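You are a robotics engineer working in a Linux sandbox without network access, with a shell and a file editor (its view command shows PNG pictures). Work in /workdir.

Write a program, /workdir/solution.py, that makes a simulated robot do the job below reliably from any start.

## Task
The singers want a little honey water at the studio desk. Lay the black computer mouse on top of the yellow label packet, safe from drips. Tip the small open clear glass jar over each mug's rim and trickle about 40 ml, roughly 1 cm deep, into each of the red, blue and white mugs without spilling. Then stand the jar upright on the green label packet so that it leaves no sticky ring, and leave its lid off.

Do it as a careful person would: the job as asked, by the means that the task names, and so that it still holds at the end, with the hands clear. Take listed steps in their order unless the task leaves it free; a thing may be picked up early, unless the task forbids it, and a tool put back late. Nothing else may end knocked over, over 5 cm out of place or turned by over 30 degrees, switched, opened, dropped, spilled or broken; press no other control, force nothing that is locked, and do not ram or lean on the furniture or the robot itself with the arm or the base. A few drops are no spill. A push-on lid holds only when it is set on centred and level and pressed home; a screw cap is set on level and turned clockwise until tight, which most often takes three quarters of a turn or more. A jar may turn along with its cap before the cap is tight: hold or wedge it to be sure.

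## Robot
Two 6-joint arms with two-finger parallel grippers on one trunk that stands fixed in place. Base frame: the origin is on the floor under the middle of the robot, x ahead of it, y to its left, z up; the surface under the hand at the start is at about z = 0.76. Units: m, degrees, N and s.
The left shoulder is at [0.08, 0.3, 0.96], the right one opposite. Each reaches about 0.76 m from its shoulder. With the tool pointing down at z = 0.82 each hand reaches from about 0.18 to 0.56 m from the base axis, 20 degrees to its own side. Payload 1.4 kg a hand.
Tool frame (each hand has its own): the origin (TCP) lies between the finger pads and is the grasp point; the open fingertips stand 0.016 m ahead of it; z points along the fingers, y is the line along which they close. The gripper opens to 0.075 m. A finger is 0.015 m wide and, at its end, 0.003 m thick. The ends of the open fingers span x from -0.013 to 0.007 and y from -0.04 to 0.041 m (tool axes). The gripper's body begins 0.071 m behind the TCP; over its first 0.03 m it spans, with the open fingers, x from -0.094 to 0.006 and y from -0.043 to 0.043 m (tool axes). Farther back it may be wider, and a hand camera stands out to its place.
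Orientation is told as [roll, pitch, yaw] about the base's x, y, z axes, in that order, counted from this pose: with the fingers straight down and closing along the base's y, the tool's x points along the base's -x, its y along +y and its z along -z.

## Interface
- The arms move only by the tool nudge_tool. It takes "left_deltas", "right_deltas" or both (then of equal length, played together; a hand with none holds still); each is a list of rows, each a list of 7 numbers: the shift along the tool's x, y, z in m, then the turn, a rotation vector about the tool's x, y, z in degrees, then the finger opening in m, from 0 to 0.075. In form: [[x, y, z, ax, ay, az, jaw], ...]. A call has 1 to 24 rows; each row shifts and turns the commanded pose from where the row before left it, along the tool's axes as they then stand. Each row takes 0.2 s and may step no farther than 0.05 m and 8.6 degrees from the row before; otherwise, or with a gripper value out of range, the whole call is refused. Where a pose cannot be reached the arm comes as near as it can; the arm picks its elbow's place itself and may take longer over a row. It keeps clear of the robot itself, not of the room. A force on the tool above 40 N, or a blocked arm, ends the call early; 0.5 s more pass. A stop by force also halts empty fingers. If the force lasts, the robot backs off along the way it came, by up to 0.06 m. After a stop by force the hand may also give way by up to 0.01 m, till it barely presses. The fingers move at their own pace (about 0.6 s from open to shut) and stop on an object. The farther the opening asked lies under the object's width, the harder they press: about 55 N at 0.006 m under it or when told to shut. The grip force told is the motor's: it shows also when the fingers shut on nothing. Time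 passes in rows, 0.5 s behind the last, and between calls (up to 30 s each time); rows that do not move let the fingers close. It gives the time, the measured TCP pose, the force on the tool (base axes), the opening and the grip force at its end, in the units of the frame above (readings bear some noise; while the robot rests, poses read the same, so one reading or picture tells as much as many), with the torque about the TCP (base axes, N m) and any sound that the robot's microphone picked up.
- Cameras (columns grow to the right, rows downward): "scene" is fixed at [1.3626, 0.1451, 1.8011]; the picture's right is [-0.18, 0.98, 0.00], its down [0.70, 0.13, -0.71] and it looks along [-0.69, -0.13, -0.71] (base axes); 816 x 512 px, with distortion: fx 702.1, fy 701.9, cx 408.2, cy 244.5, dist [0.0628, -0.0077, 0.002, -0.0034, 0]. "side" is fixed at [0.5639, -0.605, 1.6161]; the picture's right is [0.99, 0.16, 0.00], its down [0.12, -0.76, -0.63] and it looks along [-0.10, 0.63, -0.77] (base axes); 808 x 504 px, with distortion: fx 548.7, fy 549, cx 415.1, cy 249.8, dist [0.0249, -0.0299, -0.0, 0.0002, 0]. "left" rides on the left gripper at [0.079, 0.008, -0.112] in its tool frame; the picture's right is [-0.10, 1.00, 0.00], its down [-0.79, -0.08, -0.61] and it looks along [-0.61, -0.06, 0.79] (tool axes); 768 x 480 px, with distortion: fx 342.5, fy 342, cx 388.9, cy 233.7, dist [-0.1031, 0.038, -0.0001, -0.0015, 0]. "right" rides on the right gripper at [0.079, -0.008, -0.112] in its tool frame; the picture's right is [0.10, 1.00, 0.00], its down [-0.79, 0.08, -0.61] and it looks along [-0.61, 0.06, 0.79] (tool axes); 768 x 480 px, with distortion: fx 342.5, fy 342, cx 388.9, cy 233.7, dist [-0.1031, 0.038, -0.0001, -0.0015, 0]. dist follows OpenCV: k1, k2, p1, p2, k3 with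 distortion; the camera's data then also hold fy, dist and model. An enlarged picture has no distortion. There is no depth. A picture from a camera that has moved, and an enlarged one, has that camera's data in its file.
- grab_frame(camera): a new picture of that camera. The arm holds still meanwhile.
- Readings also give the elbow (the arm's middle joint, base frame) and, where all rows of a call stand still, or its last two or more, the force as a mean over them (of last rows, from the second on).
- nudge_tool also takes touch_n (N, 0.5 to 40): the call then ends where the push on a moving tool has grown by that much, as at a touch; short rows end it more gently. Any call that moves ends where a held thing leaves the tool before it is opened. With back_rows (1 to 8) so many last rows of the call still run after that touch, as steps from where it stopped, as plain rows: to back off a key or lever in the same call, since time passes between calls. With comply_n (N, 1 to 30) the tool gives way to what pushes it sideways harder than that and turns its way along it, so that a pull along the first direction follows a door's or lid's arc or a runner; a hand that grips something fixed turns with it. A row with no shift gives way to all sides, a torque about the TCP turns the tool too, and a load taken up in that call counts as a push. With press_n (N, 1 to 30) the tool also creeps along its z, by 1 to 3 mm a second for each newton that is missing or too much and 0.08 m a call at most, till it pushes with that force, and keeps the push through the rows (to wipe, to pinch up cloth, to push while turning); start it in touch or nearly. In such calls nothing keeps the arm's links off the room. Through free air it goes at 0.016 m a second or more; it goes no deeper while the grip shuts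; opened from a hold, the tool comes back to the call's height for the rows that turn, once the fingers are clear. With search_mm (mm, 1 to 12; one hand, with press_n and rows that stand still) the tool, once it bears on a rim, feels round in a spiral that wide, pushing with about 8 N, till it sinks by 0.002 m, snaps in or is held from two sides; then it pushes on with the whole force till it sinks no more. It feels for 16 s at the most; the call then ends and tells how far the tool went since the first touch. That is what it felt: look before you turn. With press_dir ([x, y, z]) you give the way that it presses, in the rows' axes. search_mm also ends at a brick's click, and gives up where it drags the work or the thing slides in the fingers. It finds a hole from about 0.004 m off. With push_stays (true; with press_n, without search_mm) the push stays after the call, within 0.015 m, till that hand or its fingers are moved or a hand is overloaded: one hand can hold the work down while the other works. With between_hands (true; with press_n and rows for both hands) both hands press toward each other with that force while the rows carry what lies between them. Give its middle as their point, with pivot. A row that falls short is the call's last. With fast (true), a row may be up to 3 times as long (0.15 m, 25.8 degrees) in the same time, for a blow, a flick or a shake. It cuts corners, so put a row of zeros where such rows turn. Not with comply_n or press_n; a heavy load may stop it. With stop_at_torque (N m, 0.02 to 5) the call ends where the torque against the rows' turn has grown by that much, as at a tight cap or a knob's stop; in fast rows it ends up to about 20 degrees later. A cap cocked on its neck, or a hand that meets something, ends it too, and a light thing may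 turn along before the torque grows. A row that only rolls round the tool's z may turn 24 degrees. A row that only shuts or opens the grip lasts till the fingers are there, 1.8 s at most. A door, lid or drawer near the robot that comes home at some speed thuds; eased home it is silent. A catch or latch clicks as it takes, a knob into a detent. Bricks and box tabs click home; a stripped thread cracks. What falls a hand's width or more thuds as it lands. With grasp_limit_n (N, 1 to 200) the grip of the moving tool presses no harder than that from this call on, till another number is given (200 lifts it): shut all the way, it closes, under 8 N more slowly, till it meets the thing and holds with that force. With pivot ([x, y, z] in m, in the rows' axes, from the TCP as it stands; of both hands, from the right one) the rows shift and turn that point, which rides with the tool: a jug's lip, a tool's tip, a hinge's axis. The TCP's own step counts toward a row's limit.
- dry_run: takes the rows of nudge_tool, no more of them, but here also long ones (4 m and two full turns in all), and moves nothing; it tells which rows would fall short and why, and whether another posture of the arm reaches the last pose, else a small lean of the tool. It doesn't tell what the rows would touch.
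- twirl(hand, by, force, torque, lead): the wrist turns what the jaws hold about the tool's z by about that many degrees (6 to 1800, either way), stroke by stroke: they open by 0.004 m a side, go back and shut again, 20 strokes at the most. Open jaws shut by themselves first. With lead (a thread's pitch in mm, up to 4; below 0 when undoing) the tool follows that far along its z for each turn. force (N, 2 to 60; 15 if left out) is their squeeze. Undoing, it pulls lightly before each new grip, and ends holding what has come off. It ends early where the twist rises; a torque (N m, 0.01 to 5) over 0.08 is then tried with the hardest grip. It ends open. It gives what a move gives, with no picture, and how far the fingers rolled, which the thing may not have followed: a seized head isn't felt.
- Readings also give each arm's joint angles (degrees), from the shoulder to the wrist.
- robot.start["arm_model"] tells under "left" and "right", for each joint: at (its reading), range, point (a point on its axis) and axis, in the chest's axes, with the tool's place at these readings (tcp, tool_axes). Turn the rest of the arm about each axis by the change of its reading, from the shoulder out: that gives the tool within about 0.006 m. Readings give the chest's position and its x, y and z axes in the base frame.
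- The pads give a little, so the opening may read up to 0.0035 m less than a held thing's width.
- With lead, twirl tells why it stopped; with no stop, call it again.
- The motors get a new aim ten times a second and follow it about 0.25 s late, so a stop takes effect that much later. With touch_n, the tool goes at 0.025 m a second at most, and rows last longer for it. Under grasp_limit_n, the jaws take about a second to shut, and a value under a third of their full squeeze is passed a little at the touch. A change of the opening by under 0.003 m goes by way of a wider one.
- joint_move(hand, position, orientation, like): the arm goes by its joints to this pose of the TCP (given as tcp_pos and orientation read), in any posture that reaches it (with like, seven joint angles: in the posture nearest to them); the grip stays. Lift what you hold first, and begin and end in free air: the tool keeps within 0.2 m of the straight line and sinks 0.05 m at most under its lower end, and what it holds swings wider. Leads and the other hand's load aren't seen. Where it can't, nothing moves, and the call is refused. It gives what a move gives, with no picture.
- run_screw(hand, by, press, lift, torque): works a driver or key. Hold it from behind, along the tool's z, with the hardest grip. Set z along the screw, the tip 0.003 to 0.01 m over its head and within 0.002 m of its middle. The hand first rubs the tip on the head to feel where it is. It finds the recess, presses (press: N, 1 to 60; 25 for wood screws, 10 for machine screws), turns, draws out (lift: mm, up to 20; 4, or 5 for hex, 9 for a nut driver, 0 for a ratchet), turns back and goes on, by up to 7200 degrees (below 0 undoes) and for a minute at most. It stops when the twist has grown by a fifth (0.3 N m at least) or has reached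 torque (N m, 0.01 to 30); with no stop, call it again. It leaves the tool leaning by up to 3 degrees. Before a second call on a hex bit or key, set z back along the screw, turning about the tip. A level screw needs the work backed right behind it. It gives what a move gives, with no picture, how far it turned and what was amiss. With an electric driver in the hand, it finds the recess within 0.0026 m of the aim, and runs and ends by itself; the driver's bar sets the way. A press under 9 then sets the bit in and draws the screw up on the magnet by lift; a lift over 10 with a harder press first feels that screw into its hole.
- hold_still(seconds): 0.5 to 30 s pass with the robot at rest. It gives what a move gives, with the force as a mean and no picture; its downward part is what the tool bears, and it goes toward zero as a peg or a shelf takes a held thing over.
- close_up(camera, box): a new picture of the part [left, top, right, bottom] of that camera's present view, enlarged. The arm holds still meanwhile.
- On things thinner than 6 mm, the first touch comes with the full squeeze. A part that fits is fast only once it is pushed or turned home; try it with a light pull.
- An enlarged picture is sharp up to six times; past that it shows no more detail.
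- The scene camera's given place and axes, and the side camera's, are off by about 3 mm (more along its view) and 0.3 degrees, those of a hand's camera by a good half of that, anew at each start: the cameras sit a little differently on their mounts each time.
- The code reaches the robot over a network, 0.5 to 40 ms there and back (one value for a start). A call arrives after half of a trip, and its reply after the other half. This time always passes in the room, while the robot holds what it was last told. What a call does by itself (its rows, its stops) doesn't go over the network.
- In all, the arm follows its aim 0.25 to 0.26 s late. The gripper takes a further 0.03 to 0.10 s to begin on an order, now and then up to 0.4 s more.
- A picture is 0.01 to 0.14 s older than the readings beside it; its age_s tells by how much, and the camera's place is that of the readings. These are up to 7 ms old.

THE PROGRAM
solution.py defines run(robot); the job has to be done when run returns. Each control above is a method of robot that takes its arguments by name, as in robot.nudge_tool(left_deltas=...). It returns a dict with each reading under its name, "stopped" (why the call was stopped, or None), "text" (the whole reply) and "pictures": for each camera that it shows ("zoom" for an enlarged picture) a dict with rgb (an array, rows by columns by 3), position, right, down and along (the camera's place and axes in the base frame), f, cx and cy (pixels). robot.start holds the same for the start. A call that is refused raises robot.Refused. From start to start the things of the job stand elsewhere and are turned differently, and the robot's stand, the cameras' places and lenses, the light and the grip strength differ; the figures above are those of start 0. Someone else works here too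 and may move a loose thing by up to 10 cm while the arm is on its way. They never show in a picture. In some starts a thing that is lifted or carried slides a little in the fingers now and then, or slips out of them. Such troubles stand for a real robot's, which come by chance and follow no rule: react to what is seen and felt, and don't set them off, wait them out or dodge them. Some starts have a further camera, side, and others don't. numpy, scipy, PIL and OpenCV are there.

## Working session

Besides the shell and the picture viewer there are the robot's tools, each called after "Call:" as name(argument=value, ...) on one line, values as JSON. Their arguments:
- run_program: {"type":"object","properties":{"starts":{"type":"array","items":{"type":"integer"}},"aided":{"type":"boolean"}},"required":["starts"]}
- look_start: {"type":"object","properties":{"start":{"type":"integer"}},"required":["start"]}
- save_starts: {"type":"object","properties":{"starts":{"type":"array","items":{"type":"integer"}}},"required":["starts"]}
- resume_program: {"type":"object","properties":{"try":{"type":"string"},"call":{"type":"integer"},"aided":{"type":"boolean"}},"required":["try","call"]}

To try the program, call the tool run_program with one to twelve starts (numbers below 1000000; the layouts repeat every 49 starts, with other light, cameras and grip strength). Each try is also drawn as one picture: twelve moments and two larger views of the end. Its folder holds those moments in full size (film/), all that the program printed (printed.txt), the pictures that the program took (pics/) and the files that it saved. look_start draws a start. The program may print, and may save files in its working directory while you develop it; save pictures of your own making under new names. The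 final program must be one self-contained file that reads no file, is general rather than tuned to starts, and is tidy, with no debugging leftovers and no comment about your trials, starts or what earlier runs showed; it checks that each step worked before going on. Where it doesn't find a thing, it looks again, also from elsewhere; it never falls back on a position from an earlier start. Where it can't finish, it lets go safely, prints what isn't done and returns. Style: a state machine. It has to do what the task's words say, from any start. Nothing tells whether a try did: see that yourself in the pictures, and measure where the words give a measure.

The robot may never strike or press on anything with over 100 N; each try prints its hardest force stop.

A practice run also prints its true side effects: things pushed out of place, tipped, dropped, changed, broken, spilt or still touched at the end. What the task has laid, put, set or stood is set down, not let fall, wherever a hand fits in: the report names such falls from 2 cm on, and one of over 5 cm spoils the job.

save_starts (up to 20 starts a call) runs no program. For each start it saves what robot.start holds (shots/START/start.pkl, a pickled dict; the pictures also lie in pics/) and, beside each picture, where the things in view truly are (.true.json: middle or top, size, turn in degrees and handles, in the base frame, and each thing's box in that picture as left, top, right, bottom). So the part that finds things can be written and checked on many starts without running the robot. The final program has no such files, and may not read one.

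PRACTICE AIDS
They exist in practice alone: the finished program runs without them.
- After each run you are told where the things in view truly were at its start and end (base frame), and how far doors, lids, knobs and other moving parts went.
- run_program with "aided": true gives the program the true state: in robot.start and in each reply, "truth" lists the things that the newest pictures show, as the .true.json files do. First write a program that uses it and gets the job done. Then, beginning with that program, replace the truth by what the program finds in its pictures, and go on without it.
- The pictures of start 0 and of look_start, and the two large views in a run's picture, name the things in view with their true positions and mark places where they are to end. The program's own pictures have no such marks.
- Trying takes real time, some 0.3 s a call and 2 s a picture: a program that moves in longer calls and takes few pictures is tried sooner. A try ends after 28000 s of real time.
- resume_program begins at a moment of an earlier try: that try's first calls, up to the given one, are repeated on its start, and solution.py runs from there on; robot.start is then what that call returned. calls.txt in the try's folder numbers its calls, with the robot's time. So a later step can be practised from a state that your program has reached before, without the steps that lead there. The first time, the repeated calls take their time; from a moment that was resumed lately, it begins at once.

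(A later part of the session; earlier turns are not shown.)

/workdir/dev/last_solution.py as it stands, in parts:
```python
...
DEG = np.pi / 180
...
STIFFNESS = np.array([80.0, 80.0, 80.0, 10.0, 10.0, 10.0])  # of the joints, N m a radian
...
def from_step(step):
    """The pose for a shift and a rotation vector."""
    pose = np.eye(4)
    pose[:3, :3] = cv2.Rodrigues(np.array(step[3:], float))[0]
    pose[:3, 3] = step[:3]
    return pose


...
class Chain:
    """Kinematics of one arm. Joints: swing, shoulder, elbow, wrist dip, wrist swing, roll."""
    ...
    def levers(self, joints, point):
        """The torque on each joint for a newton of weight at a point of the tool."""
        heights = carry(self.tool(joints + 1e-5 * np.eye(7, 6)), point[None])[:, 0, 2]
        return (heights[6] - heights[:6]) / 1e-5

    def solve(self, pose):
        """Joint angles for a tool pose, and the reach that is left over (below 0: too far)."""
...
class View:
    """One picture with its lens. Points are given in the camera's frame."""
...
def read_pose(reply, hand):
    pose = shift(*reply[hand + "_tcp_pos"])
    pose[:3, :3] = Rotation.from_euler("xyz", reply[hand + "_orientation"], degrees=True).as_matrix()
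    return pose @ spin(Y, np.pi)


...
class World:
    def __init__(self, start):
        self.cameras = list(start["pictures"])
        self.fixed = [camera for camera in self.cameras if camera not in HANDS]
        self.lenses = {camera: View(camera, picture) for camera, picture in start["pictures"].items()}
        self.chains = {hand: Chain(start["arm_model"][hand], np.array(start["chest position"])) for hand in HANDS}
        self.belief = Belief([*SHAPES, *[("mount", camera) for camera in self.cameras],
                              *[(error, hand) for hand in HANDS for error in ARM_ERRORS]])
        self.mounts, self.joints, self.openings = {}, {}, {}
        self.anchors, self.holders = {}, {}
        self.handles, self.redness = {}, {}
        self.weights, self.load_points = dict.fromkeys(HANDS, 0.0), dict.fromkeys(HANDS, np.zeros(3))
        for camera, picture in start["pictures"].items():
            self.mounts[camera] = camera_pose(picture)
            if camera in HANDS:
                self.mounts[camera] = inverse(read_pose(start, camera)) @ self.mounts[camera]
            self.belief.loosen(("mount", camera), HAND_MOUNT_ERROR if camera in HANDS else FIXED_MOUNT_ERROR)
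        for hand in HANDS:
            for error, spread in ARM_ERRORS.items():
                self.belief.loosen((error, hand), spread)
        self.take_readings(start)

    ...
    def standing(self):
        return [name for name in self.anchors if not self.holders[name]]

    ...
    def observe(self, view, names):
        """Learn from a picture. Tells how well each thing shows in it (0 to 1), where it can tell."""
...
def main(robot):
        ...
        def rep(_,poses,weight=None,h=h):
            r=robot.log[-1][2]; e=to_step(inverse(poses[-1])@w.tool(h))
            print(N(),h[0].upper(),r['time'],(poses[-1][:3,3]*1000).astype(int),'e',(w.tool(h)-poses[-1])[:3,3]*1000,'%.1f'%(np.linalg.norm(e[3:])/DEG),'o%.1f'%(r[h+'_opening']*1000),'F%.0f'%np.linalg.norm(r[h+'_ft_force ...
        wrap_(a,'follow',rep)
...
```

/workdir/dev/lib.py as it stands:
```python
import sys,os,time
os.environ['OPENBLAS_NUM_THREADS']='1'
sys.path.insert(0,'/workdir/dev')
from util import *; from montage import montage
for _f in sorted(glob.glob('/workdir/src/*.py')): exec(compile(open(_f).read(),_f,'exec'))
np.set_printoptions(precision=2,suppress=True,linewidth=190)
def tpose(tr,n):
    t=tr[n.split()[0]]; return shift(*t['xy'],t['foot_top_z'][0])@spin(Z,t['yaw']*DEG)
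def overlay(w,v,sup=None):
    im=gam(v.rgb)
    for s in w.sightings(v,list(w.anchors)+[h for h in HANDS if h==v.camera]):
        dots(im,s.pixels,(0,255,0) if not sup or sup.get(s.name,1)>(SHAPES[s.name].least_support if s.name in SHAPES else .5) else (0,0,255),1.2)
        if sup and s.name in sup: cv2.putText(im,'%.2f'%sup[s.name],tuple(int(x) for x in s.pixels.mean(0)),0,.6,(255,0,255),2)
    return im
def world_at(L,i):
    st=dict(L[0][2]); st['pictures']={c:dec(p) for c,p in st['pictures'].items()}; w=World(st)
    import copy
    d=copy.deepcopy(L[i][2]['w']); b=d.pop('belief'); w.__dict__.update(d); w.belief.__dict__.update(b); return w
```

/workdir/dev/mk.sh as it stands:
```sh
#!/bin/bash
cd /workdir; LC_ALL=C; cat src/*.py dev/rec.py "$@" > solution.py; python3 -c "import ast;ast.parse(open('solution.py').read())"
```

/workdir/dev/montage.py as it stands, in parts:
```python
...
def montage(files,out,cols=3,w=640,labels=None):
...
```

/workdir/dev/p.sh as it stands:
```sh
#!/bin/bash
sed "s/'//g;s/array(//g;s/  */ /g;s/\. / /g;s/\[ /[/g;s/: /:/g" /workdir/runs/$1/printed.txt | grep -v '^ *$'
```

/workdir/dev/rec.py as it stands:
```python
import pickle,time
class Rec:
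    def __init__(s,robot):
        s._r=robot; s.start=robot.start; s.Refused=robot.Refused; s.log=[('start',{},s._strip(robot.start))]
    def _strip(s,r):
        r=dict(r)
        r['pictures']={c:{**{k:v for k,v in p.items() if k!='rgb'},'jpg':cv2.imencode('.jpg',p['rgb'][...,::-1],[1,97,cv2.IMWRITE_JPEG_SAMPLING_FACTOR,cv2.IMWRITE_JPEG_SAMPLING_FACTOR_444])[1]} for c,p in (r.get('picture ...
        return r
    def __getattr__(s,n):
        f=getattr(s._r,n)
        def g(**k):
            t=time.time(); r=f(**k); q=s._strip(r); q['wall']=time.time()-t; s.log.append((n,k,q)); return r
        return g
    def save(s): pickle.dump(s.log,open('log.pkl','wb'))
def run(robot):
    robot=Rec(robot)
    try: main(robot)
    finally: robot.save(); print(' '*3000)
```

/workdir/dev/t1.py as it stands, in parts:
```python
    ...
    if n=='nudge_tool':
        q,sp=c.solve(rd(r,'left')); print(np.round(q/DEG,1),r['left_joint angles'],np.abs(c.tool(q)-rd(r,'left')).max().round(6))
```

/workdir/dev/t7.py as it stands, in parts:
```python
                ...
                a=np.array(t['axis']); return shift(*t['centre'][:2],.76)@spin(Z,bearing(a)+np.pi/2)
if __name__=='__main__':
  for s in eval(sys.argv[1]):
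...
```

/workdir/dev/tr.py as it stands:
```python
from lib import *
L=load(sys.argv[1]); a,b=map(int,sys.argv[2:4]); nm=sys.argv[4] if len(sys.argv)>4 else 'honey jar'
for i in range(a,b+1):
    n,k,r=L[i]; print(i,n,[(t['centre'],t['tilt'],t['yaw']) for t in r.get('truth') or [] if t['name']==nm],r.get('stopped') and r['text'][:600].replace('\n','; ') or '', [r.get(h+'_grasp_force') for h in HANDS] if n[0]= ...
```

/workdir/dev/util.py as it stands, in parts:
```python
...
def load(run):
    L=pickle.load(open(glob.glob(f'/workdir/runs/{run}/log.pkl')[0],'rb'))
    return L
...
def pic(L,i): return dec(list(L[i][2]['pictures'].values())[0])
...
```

```bash
cd /workdir && cat > dev/t13.py <<'E'
from lib import *
def track(run,h):
    L=load(run); st=L[0][2]; ch=Chain(st['arm_model'][h],np.array(st['chest position']))
    C=read_pose(st,h); q0=c0=ch.solve(C)[0]; out=[]
    for i,(n,k,r) in enumerate(L[:260]):
        if h+'_deltas' not in k: continue
        cs=[]
        for row in k[h+'_deltas']: C=C@from_step(np.array(row[:6])*np.repeat([1,DEG],3)); cs.append(ch.solve(C)[0])
        q=ch.solve(read_pose(r,h))[0]; c=cs[-1]
        j=next((j for j in range(i,len(L)) if 'w' in L[j][2]),None)
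        if j is None: break
        w=L[j][2]['w']; tq=w['weights'][h]*ch.levers(q,w['load_points'][h])
        out.append(dict(i=i,q=q,c=c,cs=np.array(cs),dq=q-q0,dc=c-c0,tq=tq,stop=r['stopped'],F=r[h+'_ft_force'],t=r['time'],raw=np.array(r[h+'_joint angles'])))
        if r['stopped']: C=read_pose(r,h); c=q
        q0,c0=q,c
    return out
if __name__=='__main__':
    a,b=map(int,sys.argv[3:5])
    for o in track(*sys.argv[1:3]):
        if a<=o['i']<=b: print(o['i'],len(o['cs']),'q',o['q'][1:3]/DEG,'dc',o['dc']/DEG,'dq',o['dq']/DEG,'lead',(o['c']+o['tq']/STIFFNESS-o['q'])/DEG)
E
python3 dev/t13.py 012_start1 right 54 135 | sed 's/  */ /g'; python3 dev/t13.py 012_start28 right 72 90| sed 's/  */ /g'
```

```text
54 22 q [-86.72 83.06] dc [83.11 -1.07 0.15 0.05 0.04 0.55] dq [82.95 -0.58 0.93 -0.24 0.08 0.61] lead [ 0.21 -0.03 -0.3 0.02 -0.3 -0.12]
57 9 q [-103.3 133.81] dc [-14.73 -17.15 51.7 -73.94 30.73 -17.67] dq [-14.49 -16.57 50.75 -73.01 30.05 -17.8 ] lead [-0.04 -0.6 0.66 -0.91 0.38 0.01]
59 6 q [-93.8 141. ] dc [ -0.28 10.84 6.89 -16.69 0.41 -0.07] dq [ -0.31 9.5 7.19 -16.45 0.66 -0.22] lead [-0.01 0.74 0.36 -1.15 0.14 0.16]
61 5 q [-79.42 145.22] dc [ 0.04 14.19 4.16 -18.92 -0.61 0.3 ] dq [ 0.05 14.38 4.22 -19.3 -0.23 0.16] lead [-0.02 0.54 0.31 -0.77 -0.24 0.3 ]
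63 3 q [-72.5 141.7] dc [ 2.88 6.47 -4.31 -3.91 -2.04 1.67] dq [ 2.35 6.92 -3.52 -4.79 -1.68 1.55] lead [ 0.52 0.09 -0.48 0.11 -0.61 0.42]
65 3 q [-67.19 137.94] dc [ 2.55 5.78 -3.64 -2.74 -1.85 1.71] dq [ 2.87 5.31 -3.76 -2.17 -2.15 1.86] lead [ 0.2 0.56 -0.37 -0.45 -0.31 0.27]
68 4 q [-67.14 137.95] dc [ 0. -0. 0. 0. -0. 0.] dq [-0.04 0.05 0.01 -0.19 -0.05 0. ] lead [ 0.23 1.36 0.24 3.12 -0.85 0.27]
69 4 q [-67.29 137.82] dc [-0. -0.86 -0.62 -3.38 0.59 -0. ] dq [ 0.05 -0.15 -0.14 0.14 -0.12 0.05] lead [ 0.19 0.66 -0.24 -0.39 -0.13 0.22]
70 17 q [-96.07 127.8 ] dc [ 0. -30.27 -10.5 39.92 -0. 0. ] dq [ -0.17 -28.78 -10.02 39.08 0.15 0.01] lead [ 0.36 -0.83 -0.42 0.44 -0.29 0.21]
73 16 q [-30.87 32.75] dc [ 11.79 66.34 -96.23 28.07 -40.35 22.79] dq [ 11.71 65.2 -95.04 27.62 -39.03 22.35] lead [ 0.44 1.03 -1.48 1.17 -0.77 0.6 ]
77 9 q [-27.95 23.74] dc [-4.21 2.66 -7.44 6.87 17.89 21.81] dq [-3.74 2.92 -9.01 8.23 16.48 21.74] lead [-0.04 0.78 0.08 -0.24 0.04 0.24]
79 9 q [-25.6 28.48] dc [-4.51 2.56 4.52 -9.26 17.82 20.78] dq [-4.43 2.36 4.74 -9.49 17.34 20.46] lead [-0.12 0.97 -0.16 -0.2 0.04 0.24]
83 7 q [-27.33 23.92] dc [ 5.02 -3.27 -5.39 9.42 -18.49 -21.75] dq [ 4.6 -1.73 -4.56 9.05 -17.42 -20.91] lead [ 0.31 -0.56 -0.96 0.37 -0.54 -0.27]
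84 7 q [-30.18 33.07] dc [ 3.54 -3.03 9.76 -9.2 -17.04 -22.05] dq [ 3.59 -2.85 9.15 -8.1 -16.58 -21.8 ] lead [ 0.25 -0.74 -0.35 -0.71 -0.4 -0.09]
85 3 q [-31.14 31.64] dc [ 0. -0.64 -2.96 3.9 -0. -0. ] dq [-0.03 -0.96 -1.43 1.86 0.08 -0.02] lead [ 0.28 -0.43 -1.87 1.36 -0.49 -0.07]
86 24 q [-80.01 97.14] dc [-66.38 -49.24 67.96 -15.55 11.84 -5.52] dq [-66.19 -48.87 65.5 -14.49 11.2 -5.43] lead [ 0.09 -1.25 0.56 0.23 -0.09 -0.16]
87 8 q [-93.85 107.27] dc [-19.26 -13.17 10.29 3.84 3.26 -1.65] dq [-19.17 -13.84 10.14 4. 3.11 -1.42] lead [-0. -0.72 0.72 0.06 -0.01 -0.39]
92 24 q [-47.65 55.5 ] dc [ 68.46 47.34 -53. 6.05 -11.75 7.66] dq [ 68.6 46.2 -51.77 5.83 -11.36 7.15] lead [-0.14 0.89 -0.5 0.24 -0.15 0.11]
93 7 q [-32.16 30.54] dc [ 17.03 15.99 -26.43 10.85 -2.79 1.82] dq [ 17. 15.49 -24.96 9.92 -2.53 1.75] lead [-0.1 1.49 -1.97 1.13 -0.35 0.18]
97 2 q [-31.31 27.91] dc [-0.53 0.58 -2.43 2.63 -0.19 -0.59] dq [-0.38 0.85 -2.63 2.59 -0.14 -0.35] lead [-0.25 1.22 -1.78 1.14 -0.38 -0.06]
101 2 q [-26.22 13.63] dc [ -0.42 7.28 -17.11 14.03 1.33 1.4 ] dq [ -0.47 5.1 -14.28 11.49 0.91 0.78] lead [-0.21 3.4 -4.63 3.57 0.02 0.55]
106 9 q [-22.19 10.75] dc [-4.51 0.87 -0. -3.09 20.47 18.58] dq [-4.49 4.03 -2.88 -0.17 19.45 18.44] lead [-0.22 0.25 -1.76 0.59 0.25 0.24]
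108 9 q [-21.51 21.04] dc [ -4.47 0.28 11.18 -18.29 19.23 20.12] dq [ -4.55 0.68 10.29 -18.19 18.53 19.71] lead [-0.15 -0.13 -0.86 0.45 0.51 0.29]
112 2 q [-21.62 21.55] dc [ 0.02 -0.74 0.46 0.81 0.26 -0.06] dq [ 0.03 -0.12 0.52 0.7 0.28 0.07] lead [-0.16 -0.76 -0.92 0.5 0.44 0.15]
114 2 q [-22.91 22.53] dc [ 0.02 -0.67 0.06 -1.14 0.07 -0.47] dq [-0.01 -1.28 0.98 -0.9 0.04 -0.01] lead [-0.14 -0.15 -1.84 0.3 0.51 -0.31]
116 7 q [-20.98 31.3 ] dc [ -2.64 3.26 10.11 -19.03 10.8 18.42] dq [ -2.65 1.92 8.76 -18.54 11.11 17.65] lead [-0.13 0.98 -0.64 -0.72 0.4 0.43]
117 7 q [-22.08 10.81] dc [ 6.3 -0.42 -21.81 35.12 -25.27 -33.81] dq [ 5.94 -1.1 -20.48 33.71 -24.36 -33.03] lead [ 0.23 1.68 -1.93 0.97 -0.33 0. ]
118 10 q [-23.46 8.39] dc [ 5.89 -2.55 -0. 4.76 -25.7 -23.08] dq [ 5.92 -1.38 -2.42 5.9 -24.83 -22.5 ] lead [ 0.2 0.5 0.48 -0.2 -0.37 -0.09]
121 14 q [-47.58 55.84] dc [-36.74 -25.53 48.04 -16.68 38.71 -30.05] dq [-36.61 -24.13 47.45 -16.6 37.32 -29.9 ] lead [ 0.08 -1.08 1.02 -0.74 0.16 -0.2 ]
125 9 q [-51.98 64.42] dc [ 7.09 -4.42 7.84 -9.06 -25.4 -19.19] dq [ 7.01 -4.4 8.58 -8.76 -23.94 -18.71] lead [ 0.16 -1.09 0.34 -0.55 -0.39 -0.21]
127 9 q [-50.24 75.76] dc [ 6.28 3.81 11.17 -20.77 -23.04 -21.53] dq [ 6.32 1.74 11.34 -20.34 -22.18 -20.9 ] lead [ 0.12 0.96 0.13 -0.92 -0.69 -0.51]
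131 2 q [-50.05 76. ] dc [-0.44 -0.03 0.22 -0.52 -0.48 -0.41] dq [-0.23 0.18 0.25 -0.88 -0.7 -0.75] lead [-0.09 0.75 0.1 -0.56 -0.47 -0.16]
133 7 q [-44.41 81.59] dc [ 3.45 6.01 5.75 -19.38 -11.23 -17.04] dq [ 3.12 5.64 5.58 -19.6 -11.06 -16.56] lead [ 0.24 0.94 0.1 -0.81 -0.81 -0.65]
134 7 q [-51.25 68.36] dc [ -7.67 -8.88 -13.88 35.26 26.31 32. ] dq [ -7.09 -6.84 -13.23 34.43 25.04 30.99] lead [-0.35 -1.07 -0.47 0.06 0.28 0.1 ]
135 10 q [-49.13 56.71] dc [ -8.78 3.84 -11.66 13.95 33.53 26.44] dq [ -8.86 2.12 -11.65 13.64 32.35 25.83] lead [-0.27 0.64 -0.51 0.03 0.47 0.2 ]
72 17 q [-51.49 72.51] dc [ -0. -15.34 -6.61 20.66 0. -0. ] dq [ -0.19 -13.2 -6.38 20.47 0.25 -0.15] lead [ 0.27 -1.11 -0.66 0.31 -0.37 0.03]
75 7 q [-28.51 28.17] dc [-13.07 24.13 -43.24 20.51 19.07 -8.34] dq [-12.73 22.99 -44.34 20.83 17.9 -7.99] lead [-0.08 0.22 0.48 -0.02 0.46 -0.31]
79 9 q [-26.83 25.07] dc [ 2.97 2.26 -4.05 1.35 -15.44 -23.14] dq [ 2.55 1.68 -3.1 1.71 -13.98 -22.81] lead [ 0.35 0.82 -0.45 -0.3 -0.55 -0.19]
81 9 q [-23.01 28.71] dc [ 4.23 3.03 5.1 -10.18 -14.77 -22.93] dq [ 4.39 3.82 3.64 -9.45 -14.72 -22.36] lead [ 0.19 0.03 0.99 -1.16 -0.23 -0.42]
85 2 q [-22.76 30.73] dc [-0.42 -1.72 0.73 -1.33 0.89 0.98] dq [-0.28 0.25 2.02 1.44 0.99 0.89] lead [ 0.05 -1.97 -0.32 -4.06 -0.25 -0.35]
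86 5 q [-23.02 29.74] dc [ 0.47 -0.47 -3.27 -1.62 -1.22 -1.08] dq [ 0.22 -0.26 -0.99 -0.47 -0.25 -0.59] lead [ 0.25 1.42 -1.23 2.63 -0.34 0.36]
87 7 q [-24.38 22.3 ] dc [-4.72 -1.26 -9.5 11.47 15.45 23.1 ] dq [-4.33 -1.36 -7.44 9.59 14.11 22.42] lead [-0.14 1.53 -3.26 4.65 0.59 0.7 ]
88 7 q [-27.9 30.09] dc [-1.97 -3.31 6.73 -3.34 14.36 23.07] dq [-2. -3.52 7.78 -3.54 13.91 22.75] lead [-0.1 1.71 -4.33 4.71 0.55 0.55]
89 4 q [-30.76 32.55] dc [-0.01 -3.26 3.34 1.48 0.02 -0.02] dq [ 0.04 -2.86 2.46 0.83 -0.05 0.11] lead [-0.16 1.29 -3.46 5.34 0.61 0.42]
90 24 q [-86.85 107.73] dc [-59.89 -57.39 74.82 -22.74 -15.73 0.29] dq [-61.13 -56.09 75.18 -22.77 -12.97 3.02] lead [ 1.08 -0.52 -3.82 5.6 -1.86 -2.26]
```

```bash
cd /workdir && cat > dev/t12.py <<'E'
from lib import *
L=load('012_start1')
for i in [*range(97,108),117,118,119,120]:
    n,k,r=L[i]; print(i,n,r.get('time'),r.get('right_tcp_pos'),r.get('right_joint angles'),[(t['centre'],t['tilt']) for t in r.get('truth') or [] if t['name']=='honey jar'],[p.get('age_s') for p in r['pictures'].values()])
print(L[102][2]['text'][:300]); print(L[101][2]['text'][-300:])
E
python3 dev/t12.py
```

```text
97 nudge_tool 153.4 [0.6349, 0.0646, 0.9539] [34.7, 58.6, 0.0, 41.7, 20.2, 102.2, 9.6] [([0.636, 0.061, 0.933], 3)] []
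98 grab_frame None None None [([0.636, 0.061, 0.933], 3)] [0.026]
99 close_up None None None [([0.636, 0.061, 0.933], 3)] [0.084]
100 grab_frame None None None [([0.636, 0.061, 0.933], 3)] [0.014]
101 nudge_tool 156.5 [0.6358, 0.0623, 0.9659] [34.3, 63.9, 0.0, 27.1, 31.9, 101.3, 10.4] [([0.627, 0.052, 0.918], 3)] []
102 grab_frame None None None [([0.627, 0.052, 0.918], 3)] [0.022]
103 close_up None None None [([0.627, 0.051, 0.918], 3)] [0.109]
104 close_up None None None [([0.63, 0.054, 0.929], 1)] [0.077]
105 grab_frame None None None [([0.63, 0.053, 0.928], 1)] [0.029]
106 nudge_tool 161.2 [0.6331, 0.0792, 0.9466] [29.8, 67.7, 0.0, 24.7, 31.4, 81.8, 28.8] [([0.628, 0.074, 0.929], 26)] []
107 grab_frame None None None [([0.628, 0.074, 0.927], 26)] [0.016]
117 nudge_tool 172.8 [0.6365, 0.0851, 0.9594] [28.5, 67.9, 0.0, 24.6, 28.4, 76.3, 33.2] [([0.628, 0.075, 0.914], 33)] []
118 nudge_tool 175.4 [0.6364, 0.0665, 0.9648] [34.5, 66.6, 0.0, 22.0, 34.3, 101.1, 10.7] [([0.631, 0.054, 0.941], 3)] []
119 close_up None None None [([0.631, 0.054, 0.941], 3)] [0.068]
120 grab_frame None None None [([0.631, 0.054, 0.941], 3)] [0.021]
taken
1
right_grasp_force: 52.4
right_joint angles: [34.3, 63.9, 0.0, 27.1, 31.9, 101.3, 10.4]
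right_elbow: [0.2719, -0.155, 1.076]
right joints allow a turn about the tool's z of: [100.0, -130.0]
chest position: [-0.0001, 0.0, 0.9601]
chest axes: [[1.0, 0.0, -0.0001], [0.0, 1.0, 0.0], [0.0001, 0.0, 1.0]]
```

```bash
cd /workdir && sed -n '97,108p;116,121p' runs/012_start1/calls.txt | tr '\n' ';'; cat > dev/t12.py <<'E'
from lib import *
from t13 import track
for run,h in (('012_start1','right'),('012_start15','right'),('012_start28','right'),('012_start19','right'),('012_start17','left'),('012_start35','left')):
  L=load(run); print(run)
  for o in track(run,h):
    i=o['i']; r=L[i][2]
    if o['q'][2]<32*DEG and .066<r[h+'_opening']<.07:
        T=read_pose(r,h); cs=[]
        for j in range(i,i+6):
            if j>i and L[j][0]=='nudge_tool': break
            cs+=[t['centre'] for t in L[j][2].get('truth') or [] if t['name']=='honey jar']
        if cs: print(i,len(o['cs']),'elbow cmd %.1f q %.1f maxstep %.1f'%(o['c'][2]/DEG,o['q'][2]/DEG,np.abs(np.diff(np.r_[o['c'][2]-o['dc'][2],o['cs'][:,2]])).max()/DEG),'jar-tcp',(cs[0]-T[:3,3])*1e3,'dz',[round((c[2]-cs[0][2])*1e3) for c in cs[1:]],o['F'])
E
python3 dev/t12.py
```

```text
97 153.4 s nudge_tool;98 153.4 s grab_frame;99 153.9 s close_up;100 154.8 s grab_frame;101 156.5 s nudge_tool;102 156.6 s grab_frame;103 156.7 s close_up;104 157.0 s close_up;105 157.8 s grab_frame;106 161.2 s nudge_tool;107 161.2 s grab_frame;108 164.1 s nudge_tool;116 170.9 s nudge_tool;117 172.8 s nudge_tool;118 175.4 s nudge_tool;119 175.5 s close_up;120 176.4 s grab_frame;121 180.5 s nudge_tool;012_start1
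77 9 elbow cmd 22.8 q 23.7 maxstep 2.4 jar-tcp [  1.2  -3.9 -18. ] dz [0] [4.3, 4.6, -2.0]
79 9 elbow cmd 27.3 q 28.5 maxstep 1.8 jar-tcp [  3.7  -2.5 -18. ] dz [0, 0, 0] [0.9, 1.5, -1.0]
83 7 elbow cmd 21.9 q 23.9 maxstep 1.5 jar-tcp [  3.5  -6.4 -18.5] dz [] [-9.3, -6.4, -7.4]
85 3 elbow cmd 28.7 q 31.6 maxstep 1.7 jar-tcp [  3.9  -6.5 -17. ] dz [] [-0.9, -1.4, -5.6]
93 7 elbow cmd 27.5 q 30.5 maxstep 5.8 jar-tcp [  2.4  -5.3 -19.9] dz [0, 0, 0] [-14.6, -10.5, -6.2]
97 2 elbow cmd 25.1 q 27.9 maxstep 2.4 jar-tcp [  1.1  -3.6 -20.9] dz [0, 0, 0] [-7.7, -5.7, -5.1]
101 2 elbow cmd 8.0 q 13.6 maxstep 17.1 jar-tcp [ -8.8 -10.3 -47.9] dz [0, 0, 11, 10] [-6.6, -4.5, -4.1]
106 9 elbow cmd 8.0 q 10.8 maxstep 0.0 jar-tcp [ -5.1  -5.2 -17.6] dz [-2] [10.7, 6.9, -4.2]
108 9 elbow cmd 19.2 q 21.0 maxstep 2.7 jar-tcp [  0.8   1.6 -21.9] dz [0, 0, 0] [-0.2, 0.6, -3.6]
112 2 elbow cmd 19.6 q 21.6 maxstep 0.5 jar-tcp [  1.    0.9 -21.6] dz [0] [-1.3, -0.6, -4.5]
114 2 elbow cmd 19.7 q 22.5 maxstep 0.1 jar-tcp [  0.8   0.8 -23. ] dz [0] [15.3, 6.8, -3.9]
116 7 elbow cmd 29.8 q 31.3 maxstep 3.3 jar-tcp [  4.4   5.  -18.1] dz [] [-12.7, -4.9, -1.5]
117 7 elbow cmd 8.0 q 10.8 maxstep 5.7 jar-tcp [ -8.5 -10.1 -45.4] dz [] [-8.2, -5.4, -6.1]
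118 10 elbow cmd 8.0 q 8.4 maxstep 0.0 jar-tcp [ -5.4 -12.5 -23.8] dz [0, 0] [-4.7, -3.3, -3.7]
012_start15
75 9 elbow cmd 12.5 q 16.0 maxstep 16.3 jar-tcp [ -3.3  -4.2 -16. ] dz [0, 0, 0, 0] [-17.1, -5.5, -4.7]
80 9 elbow cmd 8.0 q 10.0 maxstep 2.7 jar-tcp [  1.3  -9.8 -17.9] dz [0] [9.2, 2.6, -3.0]
82 9 elbow cmd 8.9 q 11.0 maxstep 0.9 jar-tcp [  5.6 -12.7 -15.1] dz [0, 0, -1] [5.2, 1.8, -3.5]
86 7 elbow cmd 8.0 q 5.2 maxstep 0.6 jar-tcp [  1.1  -6.  -17. ] dz [] [-2.8, -0.3, -3.4]
87 7 elbow cmd 15.9 q 16.3 maxstep 2.0 jar-tcp [ -3.8  -2.1 -18.8] dz [] [17.2, 5.2, -4.0]
88 3 elbow cmd 28.3 q 28.7 maxstep 6.9 jar-tcp [ -3.8  -1.7 -18.2] dz [] [13.9, 4.4, -3.2]
012_start28
75 7 elbow cmd 27.6 q 28.2 maxstep 10.6 jar-tcp [  1.3  -2.9 -19.8] dz [0, 0, 0] [-17.2, -8.1, -5.0]
79 9 elbow cmd 23.5 q 25.1 maxstep 1.9 jar-tcp [  4.6  -7.5 -21.8] dz [0] [-9.2, -5.1, -4.1]
81 9 elbow cmd 28.6 q 28.7 maxstep 1.3 jar-tcp [  8.4  -9.1 -22.5] dz [0, 0, 0] [1.8, 0.3, -1.9]
85 2 elbow cmd 29.4 q 30.7 maxstep 0.7 jar-tcp [  6.1  -7.7 -20.6] dz [] [-0.3, -0.3, -0.7]
86 5 elbow cmd 27.5 q 29.7 maxstep 1.1 jar-tcp [  8.   -9.3 -22.6] dz [] [-7.4, -4.9, -3.1]
87 7 elbow cmd 18.0 q 22.3 maxstep 1.7 jar-tcp [  2.3  -4.6 -24. ] dz [] [12.2, 7.2, -3.8]
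88 7 elbow cmd 24.7 q 30.1 maxstep 1.7 jar-tcp [  0.7  -3.6 -21. ] dz [] [-9.4, -3.9, -6.1]
97 8 elbow cmd 25.6 q 31.4 maxstep 7.0 jar-tcp [  2.2  -5.  -20.9] dz [0, 0, 0] [-5.0, -2.3, -4.0]
101 9 elbow cmd 18.9 q 25.2 maxstep 2.9 jar-tcp [  4.9  -7.6 -21.8] dz [0] [-7.9, -4.2, -2.9]
103 9 elbow cmd 28.7 q 30.4 maxstep 2.6 jar-tcp [  7.6  -9.4 -22.4] dz [0, 0, 0] [3.3, 1.8, -3.4]
107 2 elbow cmd 26.5 q 30.0 maxstep 2.2 jar-tcp [  7.7  -8.5 -23.8] dz [0] [-4.9, -3.4, -4.5]
109 2 elbow cmd 25.9 q 29.9 maxstep 0.7 jar-tcp [  8.8  -8.  -24.3] dz [0] [4.0, 2.6, -3.6]
112 7 elbow cmd 18.6 q 24.6 maxstep 4.8 jar-tcp [  3.7  -5.1 -23.3] dz [] [-1.9, -1.0, -6.2]
113 10 elbow cmd 24.1 q 29.8 maxstep 1.5 jar-tcp [  1.5  -2.8 -22.4] dz [0, 1] [6.5, 3.3, -3.0]
012_start19
99 6 elbow cmd 17.7 q 18.1 maxstep 14.8 jar-tcp [-4.5  0.8 -8.8] dz [0, 0, 0, 0] [-10.8, -4.6, -3.3]
151 8 elbow cmd 16.0 q 17.9 maxstep 13.3 jar-tcp [ -3.6  -0.5 -11.5] dz [0, 0, 0, 0] [-10.6, -8.7, -4.1]
156 9 elbow cmd 8.0 q 10.0 maxstep 1.6 jar-tcp [-7.5  3.1 -9.3] dz [0] [-5.5, -3.0, -4.3]
158 9 elbow cmd 12.6 q 15.4 maxstep 2.4 jar-tcp [-8.6  5.5 -5.5] dz [0, 0, 0] [-1.9, -0.2, -3.5]
162 7 elbow cmd 20.2 q 21.4 maxstep 2.6 jar-tcp [-9.4  6.8 -1.1] dz [] [0.3, 0.8, -1.4]
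163 7 elbow cmd 8.0 q 13.0 maxstep 5.1 jar-tcp [-5.9  1.7 -9.2] dz [] [5.2, 3.6, -4.7]
164 10 elbow cmd 15.0 q 16.9 maxstep 2.0 jar-tcp [ -2.6  -2.  -13.3] dz [0, 0] [13.0, 8.7, -2.5]
012_start17
128 14 elbow cmd 24.0 q 26.2 maxstep 12.9 jar-tcp [  2.1   1.2 -17.5] dz [0, 0, 0] [-12.0, 3.8, -4.5]
132 9 elbow cmd 16.9 q 17.1 maxstep 3.6 jar-tcp [  4.5   6.3 -18.6] dz [0] [8.7, -2.8, -1.4]
134 9 elbow cmd 24.7 q 26.1 maxstep 1.6 jar-tcp [  6.6   7.5 -18.4] dz [0, -2, -2] [17.4, -5.7, -5.1]
138 3 elbow cmd 21.8 q 23.2 maxstep 1.8 jar-tcp [  7.2   8.7 -17. ] dz [0] [-3.5, 2.3, -4.5]
140 2 elbow cmd 24.4 q 24.7 maxstep 2.6 jar-tcp [  5.6   6.4 -16.4] dz [0] [3.0, -0.4, -2.3]
142 2 elbow cmd 22.5 q 23.0 maxstep 1.9 jar-tcp [  4.9   6.4 -18. ] dz [0] [11.3, -5.2, -4.2]
145 7 elbow cmd 15.8 q 17.4 maxstep 5.0 jar-tcp [  3.1   3.7 -19.5] dz [] [4.4, -1.8, -3.6]
146 10 elbow cmd 22.7 q 22.6 maxstep 2.0 jar-tcp [ -0.2  -0.3 -19.1] dz [0, 0] [10.5, -3.0, -2.8]
012_start35
156 12 elbow cmd 22.9 q 24.3 maxstep 1.0 jar-tcp [-4.4 -2.  -5.7] dz [0, 0, 0] [-0.5, -1.2, -1.6]
160 9 elbow cmd 17.2 q 17.8 maxstep 2.5 jar-tcp [-7.7 -5.5 -4.2] dz [0] [-3.5, 2.3, -2.6]
162 9 elbow cmd 25.0 q 25.5 maxstep 1.8 jar-tcp [-9.8 -5.4 -2.4] dz [0, 0, 0] [2.3, -1.3, -1.9]
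166 2 elbow cmd 23.7 q 25.1 maxstep 1.3 jar-tcp [-10.4  -5.9  -3.1] dz [0] [1.2, -1.0, -2.3]
168 2 elbow cmd 23.2 q 24.2 maxstep 0.5 jar-tcp [-10.9  -5.3  -1.8] dz [0] [-9.2, 6.4, -2.9]
170 7 elbow cmd 29.1 q 29.9 maxstep 2.7 jar-tcp [-11.5  -5.1  -0.2] dz [] [-3.6, 1.6, -0.9]
171 7 elbow cmd 16.0 q 17.0 maxstep 3.2 jar-tcp [-7.  -3.1 -4.2] dz [] [-4.3, 3.7, -3.6]
172 10 elbow cmd 21.8 q 22.7 maxstep 1.8 jar-tcp [-3.8 -2.4 -6.1] dz [0, 0] [6.1, -6.0, -1.8]
192 15 elbow cmd 29.8 q 31.5 maxstep 1.9 jar-tcp [-3.3 -2.  -2.6] dz [0, 0, 0, 0] [-10.6, 5.5, -3.5]
197 5 elbow cmd 29.0 q 29.9 maxstep 0.5 jar-tcp [-4.3 -2.  -2.2] dz [0, 0] [-11.6, 6.4, -0.3]
200 6 elbow cmd 24.3 q 26.1 maxstep 1.3 jar-tcp [-2.7  0.3 -2. ] dz [0] [-7.8, 4.6, -1.1]
202 2 elbow cmd 22.5 q 24.4 maxstep 1.8 jar-tcp [-3.7  0.3 -2.6] dz [0, 0, 0] [-1.5, 1.0, -0.5]
206 7 elbow cmd 24.1 q 25.9 maxstep 1.5 jar-tcp [-3.1  0.3 -2.3] dz [] [-1.8, 1.2, -0.1]
207 4 elbow cmd 23.6 q 24.0 maxstep 1.1 jar-tcp [-3.6 -1.2 -1. ] dz [] [-6.7, 4.0, 2.8]
```

```bash
cd /workdir && dev/p.sh 012_start35 | cut -c1-130 | awk '/== decide 4/{f=1} f' | grep -v search | head -75; python3 dev/tr.py 012_start35 30 110 'computer mouse' | cut -c1-70 | awk '{k=$3$4$5$6$7} k!=p{print} {p=k}'
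```

```text
== decide 42 left mouse []
plan mouse 3.6 left [74.5 -4 0 ]
== take 42 left mouse []
43 R 68.4 [272 -552 999] e [0.1 -0.3 -1.3] 0.4 o74.9 F6 
44 L 71.7 [389 286 1000] e [1 -0.3 -4.3] 1.1 o74.9 F5 
 45 g le 3:96 g:96 y:98 j:92 m:100 
47 L 76.2 [556 267 906] e [-0.2 -0.4 0.5] 0.3 o74.9 F13 
 48 g le m:96 
49 L 78.0 [562 267 863] e [0.6 1.1 2.7] 0.4 o74.9 F2 
 50 g le m:96 
51 L 79.9 [566 266 826] e [-0.9 0.1 -0.2] 0.3 o74.9 F2 
 52 g le m:97 
53 L 81.4 [568 272 804] e [-0.4 -0.2 -0.5] 0.4 o74.9 F3 
 54 g le m:94 
55 L 82.9 [571 278 782] e [-3.4 1.1 -3.5] 0.9 o74.9 F4 
 56 g le m:97 
57 L 84.1 [571 278 782] e [4.4 0.9 0.5] 0.9 o74.9 F5 
 58 g le m:96 
59 L 85.4 [571 278 782] e [-2.9 1.2 -0.8] 0.7 o74.9 F9 
 60 g le m:99 
61 L 87.9 [568 279 781] e [12.3 -1.2 21 ] 3.4 o0.0 F4 
TAKE:the fingers missed the mouse
== recover 61 left mouse []
62 L 89.6 [581 278 802] e [-8.2 0.8 -10.1] 2.1 o74.4 F1 
63 L 90.7 [575 278 782] e [1.2 0.4 -0.8] 0.2 o74.4 F2 
64 L 91.9 [568 278 779] e [-3.3 -0.6 -3.9] 0.8 o74.4 F3 
65 L 93.4 [568 270 803] e [-3.2 1.7 -4.7] 1.4 o74.4 F2 
66 L 95.0 [565 267 825] e [-0.4 1.3 2 ] 0.1 o74.4 F2 
67 L 96.7 [563 270 864] e [1.3 1.4 1.4] 0.4 o74.4 F2 
68 L 98.5 [557 269 901] e [-0.9 0.8 1 ] 0.5 o74.4 F2 
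69 L 99.4 [555 269 906] e [0.2 -0.7 0.4] 0.0 o74.4 F2 
== survey 69 left mouse []
70 L 103.5 [272 552 1000] e [1.4 -0.5 2.6] 1.1 o74.4 F3 
 71 g le 
72 R 104.6 [272 -552 999] e [0.1 -0.8 -0.2] 0.2 o74.9 F4 
 73 g ri 
 74 c sc j:96 
 75 c sc m:56 
 76 c si m:92 
== decide 76 left mouse []
plan mouse 3.7 left [69.6 -4 -6 ]
== take 76 left mouse []
77 R 110.7 [272 -552 999] e [-0.9 1.1 -0.3] 0.2 o74.9 F2 
78 L 114.1 [389 288 1000] e [0 -0.7 -0.8] 1.4 o74.4 F3 
 79 g le 3:94 g:95 y:98 j:86 m:39 
 80 c sc m:51 
 81 c si m:92 
83 L 118.7 [560 266 906] e [0.5 1.3 0.5] 0.6 o74.4 F1 
 84 g le m:79 
85 L 120.4 [563 258 864] e [-0.9 5.4 1 ] 0.8 o74.4 F2 
 86 g le m:90 
87 L 122.2 [564 265 825] e [-1.2 4.9 -0.8] 0.6 o74.4 F2 
 88 g le m:89 
89 L 123.5 [564 265 825] e [-1.9 0.4 -2.5] 0.5 o74.4 F6 
 90 g le m:90 
91 L 124.8 [565 265 825] e [0.3 1.2 0.7] 0.6 o74.4 F5 
 92 g le m:96 
93 L 126.2 [568 273 804] e [0.7 1.6 0.1] 0.6 o74.4 F1 
 94 g le m:97 
95 L 127.7 [571 279 782] e [-0.9 3.4 -0.5] 0.5 o74.4 F1 
 96 g le m:97 
97 L 129.6 [570 280 782] e [-0 0.1 -1 ] 0.2 o63.6 F6 
98 L 131.0 [570 280 781] e [1.3 -0.3 -0.2] 0.2 o63.6 F4 
99 L 134.9 [561 280 908] e [-3.4 11.3 -7.9] 2.9 o63.6 F4 
== decide 99 left mouse []
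== set_down 99 left mouse []
100 L 140.1 [400 115 908] e [-0.1 4.2 3.5] 1.5 o63.6 F2 
 101 g le 1:93 g:84 2:93 y:100 j:93 lean 1.2 true 2 [-2.6 4.9 4.5]
102 L 142.8 [400 115 865] e [-0.5 1.1 -0.9] 0.7 o63.6 F1 
 103 g le 1:93 g:97 y:96 j:96 lean 0.5 true 2 [-3.1 4.6 4.4]
104 L 145.2 [403 113 816] e [0.3 -0.3 -0.5] 0.4 o63.6 F1 
 105 g le 1:89 g:98 y:98 j:96 lean 0.1 true 2 [-3.2 5.4 4.6]
106 L 148.0 [403 113 800] e [5.1 -2.3 5.9] 1.6 o63.6 F4 
107 L 149.4 [403 113 799] e [4.1 -3.4 6.5] 1.5 o63.4 F7 
108 L 150.7 [407 110 805] e [-8.1 4 -7.9] 2.1 o74.9 F5 
30 grab_frame [([0.575, 0.281, 0.777], 0, -10.0)]  
31 nudge_tool [([0.573, 0.282, 0.778], 0, -10.0)]  [56.2, 0.1]
32 nudge_tool [([0.574, 0.281, 0.778], 0, -10.0)]  [56.5, 0.0]
33 nudge_tool [([0.57, 0.282, 0.777], 0, -11.0)] time: 51.7; left_tcp_
55 nudge_tool [([0.57, 0.282, 0.777], 0, -10.0)]  [0.0, 0.0]
61 nudge_tool [([0.58, 0.299, 0.777], 0, 8.0)]  [43.5, 0.0]
62 nudge_tool [([0.577, 0.3, 0.777], 0, 8.0)]  [0.1, 0.1]
64 nudge_tool [([0.57, 0.302, 0.777], 0, 3.0)]  [0.2, 0.0]
65 nudge_tool [([0.568, 0.303, 0.777], 0, 2.0)]  [0.1, 0.0]
97 nudge_tool [([0.568, 0.303, 0.778], 0, 2.0)]  [56.0, 0.0]
98 nudge_tool [([0.569, 0.303, 0.778], 0, 2.0)]  [55.7, 0.1]
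99 nudge_tool [([0.554, 0.304, 0.895], 2, 2.0)]  [55.9, 0.1]
100 nudge_tool [([0.403, 0.112, 0.906], 2, -96.0)]  [55.4, 0.0]
102 nudge_tool [([0.404, 0.11, 0.856], 2, -97.0)]  [56.3, 0.0]
104 nudge_tool [([0.408, 0.107, 0.807], 2, -98.0)]  [55.9, 0.0]
106 nudge_tool [([0.414, 0.105, 0.798], 0, -99.0)]  [54.7, 0.0]
107 nudge_tool [([0.414, 0.105, 0.797], 0, -98.0)]  [55.6, 0.0]
```

```bash
cd /workdir && for r in $(ls runs | grep ^012); do echo -n "$r "; dev/p.sh $r | grep "plan mouse" | tail -1 | tr '\n' ' '; dev/p.sh $r | awk '/== set_down .* mouse/{f=1} /== survey/{f=0} f' | grep -o "true.*" | tail -1; done;  dev/p.sh 012_start35 | sed -n '/== take 1/,/== recover/p' | tail -16 | cut -c1-100; cat > dev/v12.py <<'E'
from lib import *
run=sys.argv[1]; L=load(run); ims=[]; idx=list(map(int,sys.argv[2:]))
for i in idx:
    w=world_at(L,i); v=View(L[i][1]['camera'],pic(L,i)); s=w.observe(v,w.standing()); ims.append(overlay(w,v,s))
montage(ims,'/workdir/out/m1.png',min(3,len(ims)) if len(ims)!=4 else 2,640,idx)
E
python3 dev/v12.py 012_start35 30 60 96
```

```text
012_start1 plan mouse 3.6 left [45 0 6.] true 1 [-16.9 -0.8 1.8]
012_start12 plan mouse 1.8 left [75 0 0.] true 1 [-3.3 -12.9 6.2]
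012_start13 plan mouse 1.8 left [75 0 0.] true 1 [-3.3 2.8 -0.3]
012_start15 plan mouse 4.2 left [54.8 4 6 ] true 0 [-9.8 1.3 -0.2]
012_start17 plan mouse 1.8 left [75 0 0.] true 0 [-1.5 3.2 0.9]
012_start19 plan mouse 3.2 left [45 0 0.] true 0 [-4.9 9.5 -1.4]
012_start22 plan mouse 1.8 left [75 0 0.] true 1 [-5.2 5.1 0.8]
012_start28 plan mouse 3.0 left [74.5 4 0 ] true 1 [-1.7 5.8 -0.9]
012_start35 plan mouse 3.7 left [69.6 -4 -6 ] true 2 [-3.2 5.4 4.6]
012_start49 plan mouse 1.8 left [75 0 0.] true 3 [-8.9 5.6 2.7]
012_start5 plan mouse 2.0 left [70 0 0.] true 0 [9.1 9.5 4.3]
012_start8 plan mouse 3.1 left [69.6 4 0 ] true 1 [-0.9 2.4 2.5]
206 L 276.7 [689 -56 832] e [-0.7 -0.9 1.2] 0.6 o69.4 F2 
207 L 278.1 [689 -56 831] e [1.7 -0.9 2.3] 0.5 o69.4 F8 
208 L 279.4 [691 -57 833] e [0 0.3 0 ] 0.0 o74.9 F5 
209 L 281.4 [655 -37 851] e [0.3 -0.5 -12.2] 0.7 o74.9 F8 
210 L 284.5 [655 -38 935] e [1.7 -0.5 3.3] 0.6 o74.9 F1 
 211 g le 3:98 j:87 
== survey 211 left jar []
213 L 292.1 [272 552 1000] e [2 1.9 6.7] 1.1 o74.9 F2 
 214 g le 
215 R 293.2 [272 -552 999] e [-0.4 0.5 0.3] 0.6 o74.9 F4 
 216 g ri 
 217 c sc j:96 
 218 c sc m:90 
== decide 218 left jar []
The job is done.
{red:np.float64(40.649767535980374), blue:np.float64(40.71489697086305), white:np.float64(40.7423016
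```

View /workdir/out/m1.png

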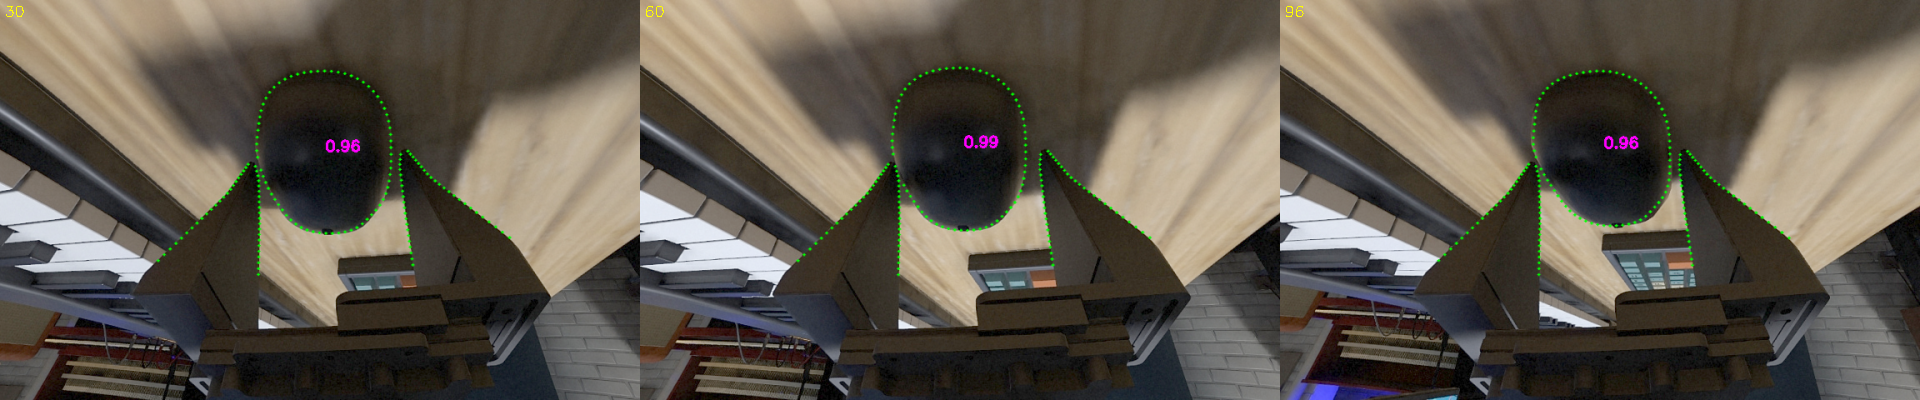

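```bash
cd /workdir && cat > dev/e8.py <<'E'
def main(robot):
    r=robot.start; h='left'
    def P(s,r): print(s,r['time'],r[h+'_tcp_pos'],r[h+'_opening'],r[h+'_grasp_force'],r[h+'_ft_force'],[(t['centre'],t['tilt'],t['yaw']) for t in r.get('truth') or [] if t['name']=='computer mouse'],r['stopped'])
    r=robot.hold_still(seconds=.5); P('start',r)
    for dz in (-.004,-.004,-.004,.008,.004,.004,.004,.004,.004):
        T=read_pose(r,h); up=T[:3,:3].T@[0,0,dz]
        r=robot.nudge_tool(left_deltas=[[*map(float,up),0,0,0,0.075],[0,0,0,0,0,0,.075]]); P('move %g'%dz,r)
        r=robot.nudge_tool(left_deltas=[[0,0,0,0,0,0,0.0]]*3); P('  shut',r)
        if r[h+'_opening']<.03: break
        r=robot.nudge_tool(left_deltas=[[0,0,0,0,0,0,0.075]]*2)
E
dev/mk.sh dev/e8.py
```

```text
(no output)
```

Call:
resume_program(try="012_start35", call=60, aided=true)

```text
start 35: the program ran to its end; ended at 89 s after 3 calls; force stops 0; side effects: mouse is still touched; picture: runs/014_start35/film.png
truly, at the start (base frame, m): computer mouse middle [0.575, 0.281, 0.777], turned -10.0 degrees; label packet middle [0.401, 0.111, 0.77], turned -12.0 degrees; honey jar middle [0.458, -0.018, 0.808], turned -54.0 degrees; mug middle [0.712, 0.069, 0.807], turned -15.0 degrees; mug middle [0.633, -0.175, 0.807], turned 13.0 degrees; mug middle [0.444, -0.214, 0.807], turned 42.0 degrees; label packet middle [0.684, -0.057, 0.77], turned 165.0 degrees; enter key middle [0.526, 0.444, 0.779], slid to -0.0 (shut 0.0, open 0.002); lid middle [0.65, -0.35, 0.767], turned -90.0 degrees; space key middle [0.493, 0.591, 0.779], slid to -0.0 (shut 0.0, open 0.002); desk writing board middle [0.608, -0.153, 0.679], slid to 0.0 (shut 0.0, open 0.32); computer keyboard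 middle [0.535, 0.58, 0.772], turned -90.0 degrees; keyboard g five key middle [0.754, 0.262, 0.8], turned to -0.0 degrees (shut 0.0, open 2.0); keyboard d five key middle [0.754, 0.337, 0.8], turned to -0.0 degrees (shut 0.0, open 2.0); keyboard a five key middle [0.754, 0.237, 0.8], turned to -0.0 degrees (shut 0.0, open 2.0); keyboard f five key middle [0.763, 0.289, 0.8], turned to -0.0 degrees (shut 0.0, open 2.0)
truly, at the end (base frame, m): computer mouse middle [0.594, 0.296, 0.777], turned -14.0 degrees; label packet middle [0.401, 0.111, 0.77], turned -12.0 degrees; honey jar middle [0.458, -0.018, 0.808], turned -54.0 degrees; mug middle [0.712, 0.069, 0.807], turned -15.0 degrees; mug middle [0.633, -0.175, 0.807], turned 13.0 degrees; mug middle [0.444, -0.214, 0.807], turned 42.0 degrees; label packet middle [0.684, -0.057, 0.77], turned 165.0 degrees; keyboard g five key middle [0.754, 0.262, 0.8], turned to -0.0 degrees (shut 0.0, open 2.0); keyboard a five key middle [0.754, 0.237, 0.8], turned to -0.0 degrees (shut 0.0, open 2.0); enter key middle [0.526, 0.444, 0.779], slid to -0.0 (shut 0.0, open 0.002); keyboard f five key middle [0.763, 0.289, 0.8], turned to -0.0 degrees (shut 0.0, open 2.0); keyboard d five key middle [0.754, 0.337, 0.8], turned to -0.0 degrees (shut 0.0, open 2.0); keyboard e five key middle [0.763, 0.31, 0.8], turned to -0.0 degrees (shut 0.0, open 2.0); keyboard b five key middle [0.763, 0.21, 0.8], turned to -0.0 degrees (shut 0.0, open 2.0); keyboard c five key middle [0.763, 0.364, 0.8], turned to -0.0 degrees (shut 0.0, open 2.0); keyboard c six key middle [0.768, 0.187, 0.8], turned to -0.0 degrees (shut 0.0, open 2.0)
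truly, parts that move: enter key slides from 0 (shut) to 2 (open) mm: -0 at the start, -0 to -0 on the way, -0 at the end; space key slides from 0 (shut) to 2 (open) mm: -0 at the start, -0 to -0 on the way, -0 at the end; desk writing board slides from 0 (shut) to 320 (open) mm: 0 at the start, 0 to 0 on the way, 0 at the end; keyboard g five key turns from 0 (shut) to 2 (open) degrees: -0 at the start, -0 to -0 on the way, -0 at the end; keyboard d five key turns from 0 (shut) to 2 (open) degrees: -0 at the start, -0 to -0 on the way, -0 at the end; keyboard a five key turns from 0 (shut) to 2 (open) degrees: -0 at the start, -0 to -0 on the way, -0 at the end; keyboard f five key turns from 0 (shut) to 2 (open) degrees: -0 at the start, -0 to -0 on the way, -0 at the end; keyboard e five key turns from 0 (shut) to 2 (open) degrees: -0 at the start, -0 to -0 on the way, -0 at the end
```

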